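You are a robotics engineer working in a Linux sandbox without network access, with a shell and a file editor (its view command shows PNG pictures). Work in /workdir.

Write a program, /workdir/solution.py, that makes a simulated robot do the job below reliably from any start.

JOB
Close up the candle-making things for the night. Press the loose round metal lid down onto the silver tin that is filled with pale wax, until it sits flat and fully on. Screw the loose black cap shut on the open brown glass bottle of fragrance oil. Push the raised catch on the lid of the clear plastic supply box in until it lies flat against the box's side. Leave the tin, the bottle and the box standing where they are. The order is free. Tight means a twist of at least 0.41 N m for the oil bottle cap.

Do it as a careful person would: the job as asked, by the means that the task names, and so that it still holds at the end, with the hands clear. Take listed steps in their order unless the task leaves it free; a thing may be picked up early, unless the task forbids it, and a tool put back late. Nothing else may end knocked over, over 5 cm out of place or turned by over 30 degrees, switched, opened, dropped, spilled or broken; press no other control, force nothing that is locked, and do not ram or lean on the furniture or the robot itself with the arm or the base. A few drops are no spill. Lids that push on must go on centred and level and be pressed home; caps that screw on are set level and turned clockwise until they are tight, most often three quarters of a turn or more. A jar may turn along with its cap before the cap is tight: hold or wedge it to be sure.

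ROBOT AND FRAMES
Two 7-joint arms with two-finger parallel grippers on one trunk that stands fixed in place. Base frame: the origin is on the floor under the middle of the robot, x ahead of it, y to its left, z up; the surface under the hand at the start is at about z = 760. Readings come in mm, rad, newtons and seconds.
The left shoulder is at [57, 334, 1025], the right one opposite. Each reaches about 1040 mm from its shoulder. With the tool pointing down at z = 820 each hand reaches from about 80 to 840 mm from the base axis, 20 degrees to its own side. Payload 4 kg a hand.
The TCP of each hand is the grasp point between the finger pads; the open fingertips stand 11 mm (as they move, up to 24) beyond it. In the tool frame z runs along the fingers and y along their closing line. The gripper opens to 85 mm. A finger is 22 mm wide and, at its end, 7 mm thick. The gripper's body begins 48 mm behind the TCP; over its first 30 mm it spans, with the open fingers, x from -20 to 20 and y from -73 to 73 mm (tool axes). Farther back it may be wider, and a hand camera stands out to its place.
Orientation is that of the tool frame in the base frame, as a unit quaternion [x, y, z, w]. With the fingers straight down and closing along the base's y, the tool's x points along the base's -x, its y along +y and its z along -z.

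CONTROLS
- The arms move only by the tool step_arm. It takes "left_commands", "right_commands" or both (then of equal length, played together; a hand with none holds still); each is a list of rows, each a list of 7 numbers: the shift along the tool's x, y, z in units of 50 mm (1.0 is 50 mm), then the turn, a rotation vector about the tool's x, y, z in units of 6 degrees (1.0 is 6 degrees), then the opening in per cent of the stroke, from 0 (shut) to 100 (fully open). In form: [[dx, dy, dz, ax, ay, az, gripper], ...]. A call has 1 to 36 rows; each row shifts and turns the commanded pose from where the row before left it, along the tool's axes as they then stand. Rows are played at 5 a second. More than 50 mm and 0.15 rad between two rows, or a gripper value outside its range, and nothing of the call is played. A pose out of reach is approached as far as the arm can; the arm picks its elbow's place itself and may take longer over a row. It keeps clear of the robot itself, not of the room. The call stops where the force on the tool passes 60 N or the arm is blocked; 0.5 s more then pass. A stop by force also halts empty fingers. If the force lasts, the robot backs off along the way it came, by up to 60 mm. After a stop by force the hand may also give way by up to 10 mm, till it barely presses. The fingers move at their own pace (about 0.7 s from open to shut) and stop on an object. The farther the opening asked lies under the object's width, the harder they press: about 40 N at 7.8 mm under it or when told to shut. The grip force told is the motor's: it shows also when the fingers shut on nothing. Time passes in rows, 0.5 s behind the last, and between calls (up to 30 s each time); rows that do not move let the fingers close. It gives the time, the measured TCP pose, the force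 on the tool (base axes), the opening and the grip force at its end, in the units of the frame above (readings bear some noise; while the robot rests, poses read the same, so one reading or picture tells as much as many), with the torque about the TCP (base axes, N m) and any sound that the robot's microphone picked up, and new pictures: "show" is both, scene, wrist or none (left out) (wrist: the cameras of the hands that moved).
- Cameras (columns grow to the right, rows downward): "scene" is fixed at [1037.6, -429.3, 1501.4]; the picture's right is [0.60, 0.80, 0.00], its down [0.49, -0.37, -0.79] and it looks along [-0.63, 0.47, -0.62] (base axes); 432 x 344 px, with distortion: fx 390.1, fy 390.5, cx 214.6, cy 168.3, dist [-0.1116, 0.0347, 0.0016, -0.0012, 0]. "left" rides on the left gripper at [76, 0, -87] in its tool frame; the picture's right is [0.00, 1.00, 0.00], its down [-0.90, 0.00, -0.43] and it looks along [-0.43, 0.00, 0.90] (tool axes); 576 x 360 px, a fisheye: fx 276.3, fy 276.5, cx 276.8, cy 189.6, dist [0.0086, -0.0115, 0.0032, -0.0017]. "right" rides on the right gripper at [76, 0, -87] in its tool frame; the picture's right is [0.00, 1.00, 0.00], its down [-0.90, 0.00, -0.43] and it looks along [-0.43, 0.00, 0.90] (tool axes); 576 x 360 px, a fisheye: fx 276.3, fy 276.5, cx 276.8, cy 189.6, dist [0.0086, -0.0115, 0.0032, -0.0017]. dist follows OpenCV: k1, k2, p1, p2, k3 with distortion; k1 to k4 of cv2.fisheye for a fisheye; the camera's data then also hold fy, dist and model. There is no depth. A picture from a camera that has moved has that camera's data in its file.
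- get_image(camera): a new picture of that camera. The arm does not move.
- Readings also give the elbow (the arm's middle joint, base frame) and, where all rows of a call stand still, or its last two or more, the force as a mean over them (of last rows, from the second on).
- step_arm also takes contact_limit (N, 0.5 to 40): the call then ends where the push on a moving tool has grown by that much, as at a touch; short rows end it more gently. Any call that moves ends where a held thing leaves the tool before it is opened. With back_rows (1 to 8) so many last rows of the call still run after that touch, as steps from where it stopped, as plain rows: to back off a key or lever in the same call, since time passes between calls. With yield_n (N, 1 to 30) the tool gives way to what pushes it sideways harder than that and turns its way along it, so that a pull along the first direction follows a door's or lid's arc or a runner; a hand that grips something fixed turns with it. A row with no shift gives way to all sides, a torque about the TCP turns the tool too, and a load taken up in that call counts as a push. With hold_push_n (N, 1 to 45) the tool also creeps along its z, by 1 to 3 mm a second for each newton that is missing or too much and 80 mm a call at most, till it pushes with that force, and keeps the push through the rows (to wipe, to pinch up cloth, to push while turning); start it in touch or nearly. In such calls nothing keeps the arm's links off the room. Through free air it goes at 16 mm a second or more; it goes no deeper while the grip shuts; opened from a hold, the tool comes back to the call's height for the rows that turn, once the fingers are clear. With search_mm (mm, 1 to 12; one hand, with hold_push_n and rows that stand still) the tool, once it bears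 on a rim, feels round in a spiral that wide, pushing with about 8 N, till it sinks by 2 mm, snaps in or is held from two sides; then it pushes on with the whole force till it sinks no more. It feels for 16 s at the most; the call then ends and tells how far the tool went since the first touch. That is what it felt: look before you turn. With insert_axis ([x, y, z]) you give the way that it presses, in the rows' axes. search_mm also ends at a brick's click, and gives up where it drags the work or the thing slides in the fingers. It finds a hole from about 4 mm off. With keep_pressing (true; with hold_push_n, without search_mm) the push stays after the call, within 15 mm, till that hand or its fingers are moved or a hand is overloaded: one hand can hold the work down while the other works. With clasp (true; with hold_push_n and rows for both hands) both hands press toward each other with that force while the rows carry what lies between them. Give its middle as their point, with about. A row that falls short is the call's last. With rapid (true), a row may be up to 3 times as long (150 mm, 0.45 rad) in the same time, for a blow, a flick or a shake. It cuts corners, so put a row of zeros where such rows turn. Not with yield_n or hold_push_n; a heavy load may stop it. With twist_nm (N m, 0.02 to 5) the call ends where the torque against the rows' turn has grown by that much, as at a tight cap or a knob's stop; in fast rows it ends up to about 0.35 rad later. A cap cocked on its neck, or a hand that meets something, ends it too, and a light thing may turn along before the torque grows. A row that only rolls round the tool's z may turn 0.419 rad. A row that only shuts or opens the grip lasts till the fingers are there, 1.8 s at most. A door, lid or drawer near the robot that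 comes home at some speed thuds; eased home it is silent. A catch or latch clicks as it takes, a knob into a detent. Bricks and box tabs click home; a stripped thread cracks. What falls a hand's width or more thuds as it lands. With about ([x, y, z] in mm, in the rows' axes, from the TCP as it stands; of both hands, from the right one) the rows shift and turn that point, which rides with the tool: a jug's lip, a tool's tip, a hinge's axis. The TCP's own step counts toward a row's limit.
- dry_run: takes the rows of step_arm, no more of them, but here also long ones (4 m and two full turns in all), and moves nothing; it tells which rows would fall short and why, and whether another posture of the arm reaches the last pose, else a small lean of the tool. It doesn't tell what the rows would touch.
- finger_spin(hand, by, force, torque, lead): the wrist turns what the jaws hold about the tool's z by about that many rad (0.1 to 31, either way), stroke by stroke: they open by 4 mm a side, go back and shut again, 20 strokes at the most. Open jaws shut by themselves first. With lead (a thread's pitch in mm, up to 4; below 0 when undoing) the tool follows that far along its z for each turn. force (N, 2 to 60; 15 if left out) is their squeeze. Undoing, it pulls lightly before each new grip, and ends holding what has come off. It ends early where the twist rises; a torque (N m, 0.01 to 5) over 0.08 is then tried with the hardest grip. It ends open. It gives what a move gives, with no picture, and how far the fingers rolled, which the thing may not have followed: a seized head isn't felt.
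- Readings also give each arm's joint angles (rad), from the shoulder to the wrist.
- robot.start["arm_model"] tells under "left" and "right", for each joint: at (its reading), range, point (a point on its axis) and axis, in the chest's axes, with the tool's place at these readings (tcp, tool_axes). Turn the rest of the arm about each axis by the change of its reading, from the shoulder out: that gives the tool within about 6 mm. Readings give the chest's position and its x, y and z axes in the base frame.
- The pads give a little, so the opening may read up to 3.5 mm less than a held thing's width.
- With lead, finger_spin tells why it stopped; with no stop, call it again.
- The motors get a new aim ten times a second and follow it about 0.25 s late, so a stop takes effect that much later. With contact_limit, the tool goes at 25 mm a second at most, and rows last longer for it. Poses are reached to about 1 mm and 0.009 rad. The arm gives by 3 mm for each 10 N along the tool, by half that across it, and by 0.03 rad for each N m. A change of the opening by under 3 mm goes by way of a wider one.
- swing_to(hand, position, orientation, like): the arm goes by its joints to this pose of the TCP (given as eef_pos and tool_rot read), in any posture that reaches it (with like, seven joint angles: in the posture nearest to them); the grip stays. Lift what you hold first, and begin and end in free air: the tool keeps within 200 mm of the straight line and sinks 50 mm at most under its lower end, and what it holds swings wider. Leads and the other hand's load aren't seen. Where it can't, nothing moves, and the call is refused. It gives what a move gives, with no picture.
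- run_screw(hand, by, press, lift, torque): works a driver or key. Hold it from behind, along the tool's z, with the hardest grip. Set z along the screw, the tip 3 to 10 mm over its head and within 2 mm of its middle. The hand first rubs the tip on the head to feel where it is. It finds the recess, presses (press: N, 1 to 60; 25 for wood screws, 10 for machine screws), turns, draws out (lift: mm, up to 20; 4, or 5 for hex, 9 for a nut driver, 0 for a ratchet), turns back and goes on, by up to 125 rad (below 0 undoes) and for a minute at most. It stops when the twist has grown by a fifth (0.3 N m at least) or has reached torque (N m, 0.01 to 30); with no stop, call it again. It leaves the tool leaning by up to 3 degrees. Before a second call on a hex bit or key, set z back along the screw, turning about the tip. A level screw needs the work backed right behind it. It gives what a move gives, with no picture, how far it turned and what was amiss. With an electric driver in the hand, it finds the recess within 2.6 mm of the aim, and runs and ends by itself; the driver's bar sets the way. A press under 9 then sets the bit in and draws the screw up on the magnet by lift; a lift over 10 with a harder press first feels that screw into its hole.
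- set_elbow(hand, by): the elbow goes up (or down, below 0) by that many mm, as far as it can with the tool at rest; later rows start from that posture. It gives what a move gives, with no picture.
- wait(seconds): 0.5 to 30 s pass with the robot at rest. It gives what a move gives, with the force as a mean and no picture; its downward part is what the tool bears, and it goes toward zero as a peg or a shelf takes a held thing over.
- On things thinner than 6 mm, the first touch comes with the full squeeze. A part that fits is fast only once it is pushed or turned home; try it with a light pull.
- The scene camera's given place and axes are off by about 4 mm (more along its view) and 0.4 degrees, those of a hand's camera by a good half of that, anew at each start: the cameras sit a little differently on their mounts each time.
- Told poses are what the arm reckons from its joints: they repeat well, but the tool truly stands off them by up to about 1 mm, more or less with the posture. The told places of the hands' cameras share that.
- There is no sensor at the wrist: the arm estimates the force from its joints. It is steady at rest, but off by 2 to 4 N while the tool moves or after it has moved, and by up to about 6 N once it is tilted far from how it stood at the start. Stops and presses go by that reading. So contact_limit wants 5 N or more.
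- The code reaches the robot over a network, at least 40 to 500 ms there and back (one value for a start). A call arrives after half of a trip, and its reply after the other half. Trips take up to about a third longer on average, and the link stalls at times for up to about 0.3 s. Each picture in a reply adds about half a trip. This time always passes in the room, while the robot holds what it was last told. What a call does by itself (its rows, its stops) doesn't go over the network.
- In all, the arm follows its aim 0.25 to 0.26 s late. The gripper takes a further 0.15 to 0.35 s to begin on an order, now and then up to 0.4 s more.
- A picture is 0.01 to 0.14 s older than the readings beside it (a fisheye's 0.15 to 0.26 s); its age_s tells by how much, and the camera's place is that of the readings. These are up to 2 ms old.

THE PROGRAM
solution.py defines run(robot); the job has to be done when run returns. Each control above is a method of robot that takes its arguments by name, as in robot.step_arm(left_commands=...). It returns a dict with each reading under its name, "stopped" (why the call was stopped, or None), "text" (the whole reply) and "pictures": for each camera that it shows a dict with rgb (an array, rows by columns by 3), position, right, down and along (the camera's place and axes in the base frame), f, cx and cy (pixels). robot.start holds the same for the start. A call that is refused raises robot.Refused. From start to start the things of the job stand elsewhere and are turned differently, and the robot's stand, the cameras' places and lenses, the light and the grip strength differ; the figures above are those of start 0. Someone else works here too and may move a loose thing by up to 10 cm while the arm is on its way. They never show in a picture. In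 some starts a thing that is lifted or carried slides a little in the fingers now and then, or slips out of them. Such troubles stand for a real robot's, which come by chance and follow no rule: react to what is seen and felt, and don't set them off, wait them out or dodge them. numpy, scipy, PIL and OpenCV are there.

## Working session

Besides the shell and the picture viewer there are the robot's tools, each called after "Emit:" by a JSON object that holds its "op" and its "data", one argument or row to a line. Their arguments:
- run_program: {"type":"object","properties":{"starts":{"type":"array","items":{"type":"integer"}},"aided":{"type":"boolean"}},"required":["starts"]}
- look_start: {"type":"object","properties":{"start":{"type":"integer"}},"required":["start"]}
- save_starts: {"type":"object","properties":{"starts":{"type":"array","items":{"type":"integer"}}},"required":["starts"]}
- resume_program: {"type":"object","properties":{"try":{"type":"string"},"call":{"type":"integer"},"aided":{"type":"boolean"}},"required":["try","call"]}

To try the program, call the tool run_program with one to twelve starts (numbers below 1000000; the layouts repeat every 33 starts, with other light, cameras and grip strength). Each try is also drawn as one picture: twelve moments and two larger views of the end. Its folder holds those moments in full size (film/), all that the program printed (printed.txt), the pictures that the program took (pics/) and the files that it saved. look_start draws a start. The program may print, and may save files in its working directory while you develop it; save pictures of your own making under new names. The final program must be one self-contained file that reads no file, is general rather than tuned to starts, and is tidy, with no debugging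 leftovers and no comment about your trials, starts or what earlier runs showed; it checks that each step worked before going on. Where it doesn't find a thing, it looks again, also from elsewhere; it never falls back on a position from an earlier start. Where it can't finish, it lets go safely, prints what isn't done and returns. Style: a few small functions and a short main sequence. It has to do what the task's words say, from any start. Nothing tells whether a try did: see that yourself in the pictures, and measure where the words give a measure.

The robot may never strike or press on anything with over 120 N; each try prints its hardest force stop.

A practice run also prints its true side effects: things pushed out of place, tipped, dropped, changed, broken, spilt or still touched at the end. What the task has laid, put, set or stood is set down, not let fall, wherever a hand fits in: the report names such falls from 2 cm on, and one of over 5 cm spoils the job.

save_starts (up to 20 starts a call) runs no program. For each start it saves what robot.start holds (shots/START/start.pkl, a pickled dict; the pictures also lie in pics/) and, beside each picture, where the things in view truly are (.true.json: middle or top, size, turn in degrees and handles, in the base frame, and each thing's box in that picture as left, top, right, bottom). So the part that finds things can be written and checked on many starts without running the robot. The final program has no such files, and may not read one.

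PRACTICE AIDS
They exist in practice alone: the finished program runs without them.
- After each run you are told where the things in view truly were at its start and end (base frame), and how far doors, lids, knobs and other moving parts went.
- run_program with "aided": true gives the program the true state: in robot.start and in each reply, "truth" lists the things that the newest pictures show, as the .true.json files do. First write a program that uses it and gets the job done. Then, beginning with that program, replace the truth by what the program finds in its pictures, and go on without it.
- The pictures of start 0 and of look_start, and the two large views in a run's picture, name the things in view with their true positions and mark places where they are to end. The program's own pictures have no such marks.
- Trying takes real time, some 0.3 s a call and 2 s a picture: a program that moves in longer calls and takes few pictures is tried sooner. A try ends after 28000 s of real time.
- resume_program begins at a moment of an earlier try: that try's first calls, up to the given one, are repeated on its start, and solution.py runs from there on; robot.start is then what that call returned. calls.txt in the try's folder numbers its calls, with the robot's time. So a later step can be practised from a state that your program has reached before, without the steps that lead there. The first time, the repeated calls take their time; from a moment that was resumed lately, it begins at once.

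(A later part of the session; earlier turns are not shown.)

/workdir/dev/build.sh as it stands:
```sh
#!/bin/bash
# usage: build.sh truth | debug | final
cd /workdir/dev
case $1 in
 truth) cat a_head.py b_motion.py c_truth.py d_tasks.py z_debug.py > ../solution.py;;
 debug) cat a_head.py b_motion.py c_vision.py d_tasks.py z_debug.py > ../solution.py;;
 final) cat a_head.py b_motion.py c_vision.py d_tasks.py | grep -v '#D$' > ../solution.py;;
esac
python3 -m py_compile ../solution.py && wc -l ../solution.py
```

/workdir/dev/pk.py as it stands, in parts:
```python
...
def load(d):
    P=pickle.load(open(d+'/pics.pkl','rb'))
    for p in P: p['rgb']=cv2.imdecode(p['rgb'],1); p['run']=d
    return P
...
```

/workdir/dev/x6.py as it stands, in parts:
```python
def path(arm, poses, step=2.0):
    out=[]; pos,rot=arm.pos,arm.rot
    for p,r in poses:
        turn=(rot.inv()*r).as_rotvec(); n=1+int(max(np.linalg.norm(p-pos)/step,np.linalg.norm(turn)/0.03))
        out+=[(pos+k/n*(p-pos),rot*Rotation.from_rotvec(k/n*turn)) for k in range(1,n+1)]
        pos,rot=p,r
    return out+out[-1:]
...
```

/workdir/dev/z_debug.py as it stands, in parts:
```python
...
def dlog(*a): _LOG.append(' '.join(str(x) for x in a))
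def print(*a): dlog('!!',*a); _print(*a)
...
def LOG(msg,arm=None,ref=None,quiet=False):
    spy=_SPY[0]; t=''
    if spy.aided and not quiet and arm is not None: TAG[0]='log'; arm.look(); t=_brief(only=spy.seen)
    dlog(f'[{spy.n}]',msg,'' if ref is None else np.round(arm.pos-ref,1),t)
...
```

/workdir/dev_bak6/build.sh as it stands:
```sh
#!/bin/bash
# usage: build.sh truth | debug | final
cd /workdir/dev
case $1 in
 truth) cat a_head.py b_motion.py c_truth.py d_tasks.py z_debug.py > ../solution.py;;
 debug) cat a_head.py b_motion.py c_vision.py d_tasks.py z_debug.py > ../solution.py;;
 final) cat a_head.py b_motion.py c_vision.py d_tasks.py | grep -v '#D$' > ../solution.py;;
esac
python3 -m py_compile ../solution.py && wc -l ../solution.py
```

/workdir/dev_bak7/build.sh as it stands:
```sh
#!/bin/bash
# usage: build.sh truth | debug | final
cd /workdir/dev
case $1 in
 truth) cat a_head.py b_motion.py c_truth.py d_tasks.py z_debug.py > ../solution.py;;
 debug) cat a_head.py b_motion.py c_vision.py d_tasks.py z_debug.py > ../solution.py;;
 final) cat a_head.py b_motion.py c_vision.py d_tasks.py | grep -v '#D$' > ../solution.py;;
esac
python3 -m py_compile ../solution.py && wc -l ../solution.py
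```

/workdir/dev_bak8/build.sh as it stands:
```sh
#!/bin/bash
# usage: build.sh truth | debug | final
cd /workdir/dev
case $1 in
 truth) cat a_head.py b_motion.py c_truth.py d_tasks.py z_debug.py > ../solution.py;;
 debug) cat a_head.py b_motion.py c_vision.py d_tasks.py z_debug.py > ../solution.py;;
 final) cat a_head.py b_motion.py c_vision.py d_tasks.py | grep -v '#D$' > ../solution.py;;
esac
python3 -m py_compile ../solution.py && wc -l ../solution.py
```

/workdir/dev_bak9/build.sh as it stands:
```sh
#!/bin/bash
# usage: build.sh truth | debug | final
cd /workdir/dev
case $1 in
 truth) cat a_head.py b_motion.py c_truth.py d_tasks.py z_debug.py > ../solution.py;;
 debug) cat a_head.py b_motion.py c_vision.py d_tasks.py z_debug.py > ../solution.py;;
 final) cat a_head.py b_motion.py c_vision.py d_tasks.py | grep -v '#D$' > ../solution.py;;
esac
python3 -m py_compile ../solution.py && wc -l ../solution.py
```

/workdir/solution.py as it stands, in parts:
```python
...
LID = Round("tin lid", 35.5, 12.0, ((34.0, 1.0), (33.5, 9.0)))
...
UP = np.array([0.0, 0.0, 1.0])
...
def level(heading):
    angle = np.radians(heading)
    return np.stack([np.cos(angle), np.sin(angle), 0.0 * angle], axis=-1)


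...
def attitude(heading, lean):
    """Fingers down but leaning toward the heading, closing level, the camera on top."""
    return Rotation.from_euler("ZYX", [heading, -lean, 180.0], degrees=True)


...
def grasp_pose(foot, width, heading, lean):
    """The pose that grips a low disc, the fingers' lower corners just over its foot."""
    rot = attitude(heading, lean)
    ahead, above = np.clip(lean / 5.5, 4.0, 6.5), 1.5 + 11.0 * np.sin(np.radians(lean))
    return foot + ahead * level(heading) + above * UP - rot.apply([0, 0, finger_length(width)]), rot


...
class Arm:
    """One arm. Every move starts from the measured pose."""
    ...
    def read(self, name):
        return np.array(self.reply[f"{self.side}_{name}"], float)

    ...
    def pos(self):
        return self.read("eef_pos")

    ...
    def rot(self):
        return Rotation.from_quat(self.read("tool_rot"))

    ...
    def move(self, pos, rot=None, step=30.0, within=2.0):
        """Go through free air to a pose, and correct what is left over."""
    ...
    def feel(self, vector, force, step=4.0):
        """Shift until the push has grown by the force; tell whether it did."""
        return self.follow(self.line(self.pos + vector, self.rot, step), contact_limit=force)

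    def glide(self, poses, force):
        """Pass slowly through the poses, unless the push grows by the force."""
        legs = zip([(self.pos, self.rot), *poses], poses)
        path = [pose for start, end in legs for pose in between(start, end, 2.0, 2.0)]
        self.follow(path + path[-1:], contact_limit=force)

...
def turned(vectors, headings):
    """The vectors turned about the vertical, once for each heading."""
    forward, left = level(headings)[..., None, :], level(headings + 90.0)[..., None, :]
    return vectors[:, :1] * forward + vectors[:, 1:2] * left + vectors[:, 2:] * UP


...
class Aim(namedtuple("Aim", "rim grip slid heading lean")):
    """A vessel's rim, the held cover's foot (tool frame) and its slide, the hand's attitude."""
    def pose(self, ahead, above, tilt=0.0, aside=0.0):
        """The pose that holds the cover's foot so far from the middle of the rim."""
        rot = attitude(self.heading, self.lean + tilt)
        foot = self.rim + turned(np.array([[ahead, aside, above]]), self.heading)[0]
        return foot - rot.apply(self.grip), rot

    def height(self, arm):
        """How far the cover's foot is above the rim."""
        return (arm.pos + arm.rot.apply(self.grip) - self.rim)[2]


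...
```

View /workdir/dev/v.png

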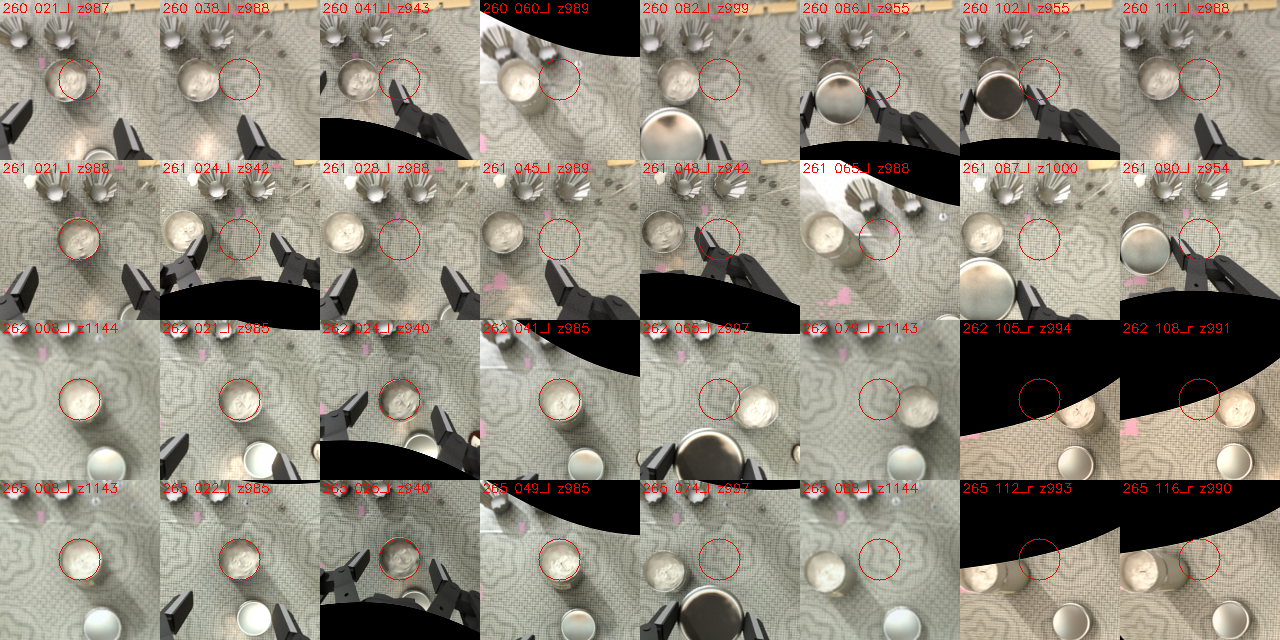

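```bash
cd /workdir; cat > dev/hooks.py <<'EOF'
import glob,re,sys,collections
# a hook = a long glide that follows a look, a move and a feel; count the tries from the pictures' camera heights
import json,numpy as np,os
res=collections.defaultdict(list)
for d in sorted(glob.glob('runs/0[678]*_start2*')):
    if not os.path.exists(d+'/printed.txt') or os.path.exists(d+'/log.txt'): continue
    fs=sorted(glob.glob(d+'/pics/*_[lr]*.json'))
    P=[(int(os.path.basename(f)[:3]),np.array(json.load(open(f))['position'])) for f in fs if not f.endswith('true.json')]
    rep=sum(1 for (a,p),(b,q) in zip(P,P[1:]) if 935<p[2]<975 and np.linalg.norm(p-q)<9 and b-a>8)
    res[d[5:8]].append(f'{d[-3:]}:{rep}')
for k,v in res.items(): print(k,' '.join(v))
EOF
python3 dev/hooks.py; sed -n 66,100p runs/080_start260/calls.txt | tr '\n' ';'
```

```text
061 200:0 201:0 202:0 203:0 204:0 205:0 206:0 207:0 208:1 209:0 210:0 211:0
063 203:0
064 203:0
066 212:0 213:0 214:0 215:0 216:0 217:0 218:0 219:0 220:0 221:0 222:0 223:0
069 224:0 225:0 226:1 227:0 228:0 229:0 230:0 231:0 232:0 233:0 234:0 245:0
071 235:0 236:0 237:0 238:0 239:0 240:0 241:1 242:0 243:0 244:0 246:0 247:0
075 248:0 249:0 250:3 251:0 252:0 253:0 254:0 255:0 256:0 257:0 258:0 273:0
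080 259:0 260:1 261:0 262:0 263:0 264:0 265:0 266:0 267:0 268:0 269:0 283:0
66 115.6 s get_image;67 117.2 s step_arm;68 118.6 s step_arm;69 118.8 s get_image;70 120.0 s step_arm;71 123.6 s step_arm;72 124.9 s step_arm;73 126.1 s step_arm;74 132.5 s step_arm;75 133.5 s step_arm;76 134.9 s step_arm;77 136.5 s step_arm;78 137.7 s step_arm;79 139.6 s step_arm;80 140.6 s step_arm;81 142.6 s step_arm;82 142.8 s get_image;83 144.4 s step_arm;84 146.6 s step_arm;85 152.6 s step_arm;86 154.4 s step_arm;87 156.2 s step_arm;88 157.3 s step_arm;89 159.1 s step_arm;90 159.2 s get_image;91 160.7 s step_arm;92 163.4 s step_arm;93 163.5 s get_image;94 165.3 s step_arm;95 166.5 s step_arm;96 168.4 s step_arm;97 170.0 s step_arm;98 171.2 s step_arm;99 173.3 s step_arm;100 174.9 s step_arm;
```

```bash
cd /workdir; bash dev/build.sh debug; cat >> solution.py <<'EOF'

def hook_lid(arm, aim, side):
    dlog('heading', aim.heading, 'lean', aim.lean, 'rim', aim.rim.round(1), 'grip', aim.grip.round(1), 'slid', aim.slid)
    arm.move(*aim.pose(0, 14, aside=12), step=15.0, within=1.0)
    LOG(f'above F {arm.read("ft_force")}', arm)
    arm.feel(-22 * UP, 7.0, 1.5)
    LOG(f'touched {aim.height(arm):.1f} F {arm.read("ft_force")}', arm)
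    aim = aim._replace(rim=aim.rim + aim.height(arm) * UP)
    arm.move(*aim.pose(0, 7, aside=12), step=5.0)
    LOG(f'lifted {aim.height(arm):.1f} F {arm.read("ft_force")}', arm)
    hook = [(-9, 3, 0), (-9, 3, 12), (3, 3, 12), (4, -2, 2)]
    arm.glide([aim.pose(side * ahead, above, side * tilt) for ahead, above, tilt in hook], 15.0)
    LOG(f'hooked {aim.height(arm):.1f} F {arm.read("ft_force")} {arm.reply["stopped"]}', arm)
    aim = aim._replace(rim=aim.rim + 4 * side * level(aim.heading))
    for tilt, force in ((2, 5.0), (-6, 10.0)):
        arm.glide([aim.pose(0, aim.height(arm), tilt * side)], 15.0)
        arm.feel(-(7 + aim.height(arm)) * UP, force, 1.0)
        LOG(f'hook {side} tilt {tilt} sunk {-aim.height(arm):.1f} F {arm.read("ft_force")}', arm)
        if aim.height(arm) < -5.5:
            return True
        if aim.height(arm) > -1.5:
            break
    return False

def _run(robot):
    arms = [Arm(robot, "left"), Arm(robot, "right")]
    for arm, partner in zip(arms, arms[::-1]):
        arm.partner = partner
    arm = min(arms, key=lambda a: a.pos[2])
    arm.asked_opening, arm.load, arm.camera_errors = 0.0, LID, [np.zeros(3)]
    heading, lean, _ = arm.rot.as_euler("ZYX", degrees=True)
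    lean = -lean
    grip = attitude(heading, lean).inv().apply(-grasp_pose(np.zeros(3), 71, heading, lean)[0] - 1.5*UP)
    foot = arm.pos + arm.rot.apply(grip)
    rim = foot - turned(np.array([[-25., 0, 16]]), heading)[0]
    LOG(f'start {arm.side} w {arm.read("opening")}', arm)
    print(hook_lid(arm, Aim(rim, grip, 1.5, heading, lean), 1))
EOF
```

```text
1338 ../solution.py
```

Emit:
{"op": "resume_program", "data": {
  "try": "080_start260",
  "call": 69,
  "aided": true
}}

```text
start 260: the program ran to its end; ended at 137 s after 14 calls; force stops 0; side effects: frosted candle/cap is still touched; picture: runs/081_start260/film.png
truly, at the start (base frame, mm): lavender tin candle middle [831.0, 289.0, 782.0], turned 86.0 degrees; fragrance oil bottle middle [680.0, 20.0, 800.0], turned -165.0 degrees; supply box catch middle [698.0, -170.0, 813.0], turned to 80.0 degrees (shut 0.0, open 80.0); tin lid middle [680.0, 250.0, 766.0], turned -90.0 degrees; oil bottle cap middle [680.0, 80.0, 766.0], turned -90.0 degrees; dye bottle cap middle [737.0, -167.0, 805.0], turned -178.0 degrees; dye bottle middle [737.0, -150.0, 805.0], turned -178.0 degrees; dye bottle middle [738.0, -222.0, 805.0], turned -176.0 degrees; dye bottle cap middle [739.0, -239.0, 805.0], turned -176.0 degrees; long tealight wick middle [738.0, -98.0, 810.0], turned -90.0 degrees; supply box lid middle [769.0, -170.0, 829.0], turned to -0.0 degrees (shut 0.0, open 115.0); dye bottle middle [727.0, -166.0, 774.0], turned -178.0 degrees; dye bottle cap middle [727.0, -183.0, 774.0], turned -178.0 degrees; dye bottle middle [729.0, -227.0, 774.0], turned 3.0 degrees; dye bottle cap middle [730.0, -244.0, 774.0], turned 3.0 degrees; dye bottle cap middle [734.0, -122.0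, 774.0], turned 172.0 degrees
truly, at the end (base frame, mm): lavender tin candle middle [835.0, 351.0, 782.0], turned 80.0 degrees; fragrance oil bottle middle [680.0, 20.0, 800.0], turned -165.0 degrees; supply box catch middle [698.0, -170.0, 813.0], turned to 80.0 degrees (shut 0.0, open 80.0); tin lid middle [835.0, 351.0, 803.0], turned -70.0 degrees; fluted tart mould middle [915.0, 320.0, 770.0], turned -90.0 degrees; fluted tart mould middle [915.0, 400.0, 770.0], turned -90.0 degrees; tabbed wick middle [895.0, 262.0, 790.0], turned -90.0 degrees; tabbed wick middle [932.0, 243.0, 790.0], turned -90.0 degrees; tabbed wick middle [922.0, 221.0, 790.0], turned -90.0 degrees; tabbed wick middle [886.0, 196.0, 790.0], turned -90.0 degrees; wick centring bar middle [975.0, 190.0, 761.0], turned -85.0 degrees; wick centring bar middle [1005.0, 190.0, 761.0], turned -94.0 degrees; candle tin middle [910.0, 600.0, 782.0], turned -90.0 degrees; gift box lid middle [1090.0, 190.0, 782.0], turned -86.0 degrees; kraft gift box middle [1090.0, 190.0, 773.0], turned -86.0 degrees; oil bottle cap middle [680.0, 80.0, 766.0], turned -90.0 degrees
truly, parts that move: supply box catch turns from 0 (shut) to 80 (open) degrees: 80 at the start, 80 to 80 on the way, 80 at the end; supply box lid turns from 0 (shut) to 115 (open) degrees: -0 at the start, -0 to -0 on the way, -0 at the end
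True
```

```bash
cd /workdir; cp dev/final_v5.py solution.py; cat runs/081_start260/log.txt | cut -c1-170
```

```text
[1] start left w 68.8  lid [806, 348, 827] y-70 t0; candle [832, 350, 782] y80 t0; cap [680, 80, 766] y-90 t0; bottle [680, 20, 800] y-165 t0; catch [706, -170, 812] a80.
heading 4.210834712120985 lean 32.04396460448525 rim [829.8 350.4 803.4] grip [-9.6 -0.  20. ] slid 1.5
[3] above F [ 0.4 -0.4 -1.2]  lid [831, 363, 825] y-70 t0; candle [832, 350, 782] y80 t0; cap [680, 80, 766] y-90 t0; bottle [680, 20, 800] y-165 t0; catch [706, -170, 81
[5] touched -1.1 F [-0.2  0.8  5.3]  lid [831, 363, 810] y-70 t1; candle [832, 350, 782] y80 t0; cap [680, 80, 766] y-90 t0; bottle [680, 20, 800] y-165 t0; catch [706, -
[8] lifted 7.0 F [ 0.4  0.  -2.7]  lid [830, 362, 817] y-70 t0; candle [831, 350, 782] y80 t0; cap [680, 80, 766] y-90 t0; bottle [680, 20, 800] y-165 t0; catch [706, -17
[10] hooked -0.7 F [ 1.2  0.  -0.7] None  lid [835, 351, 809] y-70 t2; candle [835, 351, 782] y80 t0; cap [680, 80, 766] y-90 t0; bottle [680, 20, 800] y-165 t0; catch [7
[13] hook 1 tilt 2 sunk 7.2 F [ 1.  -0.2  0.9]  lid [835, 351, 803] y-70 t2; candle [835, 351, 782] y80 t0; cap [680, 80, 766] y-90 t0; bottle [680, 20, 800] y-165 t0; ca
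!! True
END lid [835, 351, 803] y-70 t2; candle [835, 351, 782] y80 t0; cap [680, 80, 766] y-90 t0; bottle [680, 20, 800] y-165 t0; catch [706, -170, 812] a80.0 t 136.7
```

```bash
cd /workdir; bash dev/build.sh debug; cat >> solution.py <<'EOF'

def _run(robot):
    arms = [Arm(robot, "left"), Arm(robot, "right")]
    arm = min(arms, key=lambda a: a.pos[2])
    arm.asked_opening, arm.load, arm.camera_errors = 0.0, LID, [np.zeros(3)]
    LOG(f'start {arm.pos} {arm.rot.as_euler("ZYX", degrees=True).round(1)} F {arm.read("ft_force")} w {arm.read("opening")} {robot.start["stopped"]}', arm)
EOF
```

```text
1338 ../solution.py
```

Emit:
{"op": "resume_program", "data": {
  "try": "080_start260",
  "call": 74,
  "aided": true
}}

```text
start 260: the program ran to its end; ended at 133 s after 2 calls; force stops 0; side effects: frosted candle/cap is still touched; picture: runs/082_start260/film.png
truly, at the start (base frame, mm): lavender tin candle middle [831.0, 289.0, 782.0], turned 86.0 degrees; fragrance oil bottle middle [680.0, 20.0, 800.0], turned -165.0 degrees; supply box catch middle [698.0, -170.0, 813.0], turned to 80.0 degrees (shut 0.0, open 80.0); tin lid middle [680.0, 250.0, 766.0], turned -90.0 degrees; oil bottle cap middle [680.0, 80.0, 766.0], turned -90.0 degrees; dye bottle cap middle [737.0, -167.0, 805.0], turned -178.0 degrees; dye bottle middle [737.0, -150.0, 805.0], turned -178.0 degrees; dye bottle middle [738.0, -222.0, 805.0], turned -176.0 degrees; dye bottle cap middle [739.0, -239.0, 805.0], turned -176.0 degrees; long tealight wick middle [738.0, -98.0, 810.0], turned -90.0 degrees; supply box lid middle [769.0, -170.0, 829.0], turned to -0.0 degrees (shut 0.0, open 115.0); dye bottle middle [727.0, -166.0, 774.0], turned -178.0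 degrees; dye bottle cap middle [727.0, -183.0, 774.0], turned -178.0 degrees; dye bottle middle [729.0, -227.0, 774.0], turned 3.0 degrees; dye bottle cap middle [730.0, -244.0, 774.0], turned 3.0 degrees; dye bottle cap middle [734.0, -122.0, 774.0], turned 172.0 degrees
truly, at the end (base frame, mm): lavender tin candle middle [835.0, 350.0, 782.0], turned 80.0 degrees; fragrance oil bottle middle [680.0, 20.0, 800.0], turned -165.0 degrees; supply box catch middle [698.0, -170.0, 813.0], turned to 80.0 degrees (shut 0.0, open 80.0); tin lid middle [835.0, 350.0, 807.0], turned -70.0 degrees; fluted tart mould middle [915.0, 320.0, 770.0], turned -90.0 degrees; fluted tart mould middle [915.0, 400.0, 770.0], turned -90.0 degrees; tabbed wick middle [895.0, 262.0, 790.0], turned -90.0 degrees; tabbed wick middle [932.0, 243.0, 790.0], turned -90.0 degrees; tabbed wick middle [922.0, 221.0, 790.0], turned -90.0 degrees; tabbed wick middle [886.0, 196.0, 790.0], turned -90.0 degrees; wick centring bar middle [975.0, 190.0, 761.0], turned -85.0 degrees; wick centring bar middle [1005.0, 190.0, 761.0], turned -94.0 degrees; candle tin middle [910.0, 600.0, 782.0], turned -90.0 degrees; gift box lid middle [1090.0, 190.0, 782.0], turned -86.0 degrees; kraft gift box middle [1090.0, 190.0, 773.0], turned -86.0 degrees; oil bottle cap middle [680.0, 80.0, 766.0], turned -90.0 degrees
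truly, parts that move: supply box catch turns from 0 (shut) to 80 (open) degrees: 80 at the start, 80 to 80 on the way, 80 at the end; supply box lid turns from 0 (shut) to 115 (open) degrees: -0 at the start, -0 to -0 on the way, -0 at the end
```

```bash
cd /workdir; cp dev/final_v5.py solution.py; cat runs/082_start260/log.txt | cut -c1-220; python3 - <<'EOF'
import pickle
for r in ('081',):
    for n,k,kw,rep in pickle.load(open(f'/workdir/runs/{r}_start260/calls.pkl','rb')):
        if k=='step_arm': print(n,rep['left_eef_pos'],rep['left_ft_force'],rep['stopped'])
EOF
```

```text
[1] start [830.4 350.4 820.9] [   4.4  -34.  -179.8] F [ 0.4 -0.3 -0.5] w 68.8 None  lid [835, 350, 807] y-70 t2; candle [835, 350, 782] y80 t0; cap [680, 80, 766] y-90 t0; bottle [680, 20, 800] y-165 t0; catch [706, -17
END lid [835, 350, 807] y-70 t2; candle [835, 350, 782] y80 t0; cap [680, 80, 766] y-90 t0; bottle [680, 20, 800] y-165 t0; catch [706, -170, 812] a80.0 t 132.5
2 [826.7, 362.5, 839.7] [0.4, -0.4, -1.2] None
4 [827.2, 362.8, 824.4] [-0.2, 0.8, 5.3] None
6 [825.4, 361.3, 824.7] [1.2, 0.1, -0.2] None
7 [826.7, 362.5, 831.4] [0.4, 0.0, -2.7] None
9 [831.3, 351.0, 823.6] [1.2, 0.0, -0.7] None
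11 [830.0, 350.4, 823.2] [1.2, 0.1, -0.9] None
12 [830.1, 350.4, 817.1] [1.0, -0.2, 0.9] None
```

```bash
cd /workdir; bash dev/build.sh final; cmp solution.py dev/final_v5.py && echo "final v5 in place"
```

```text
1232 ../solution.py
final v5 in place
```

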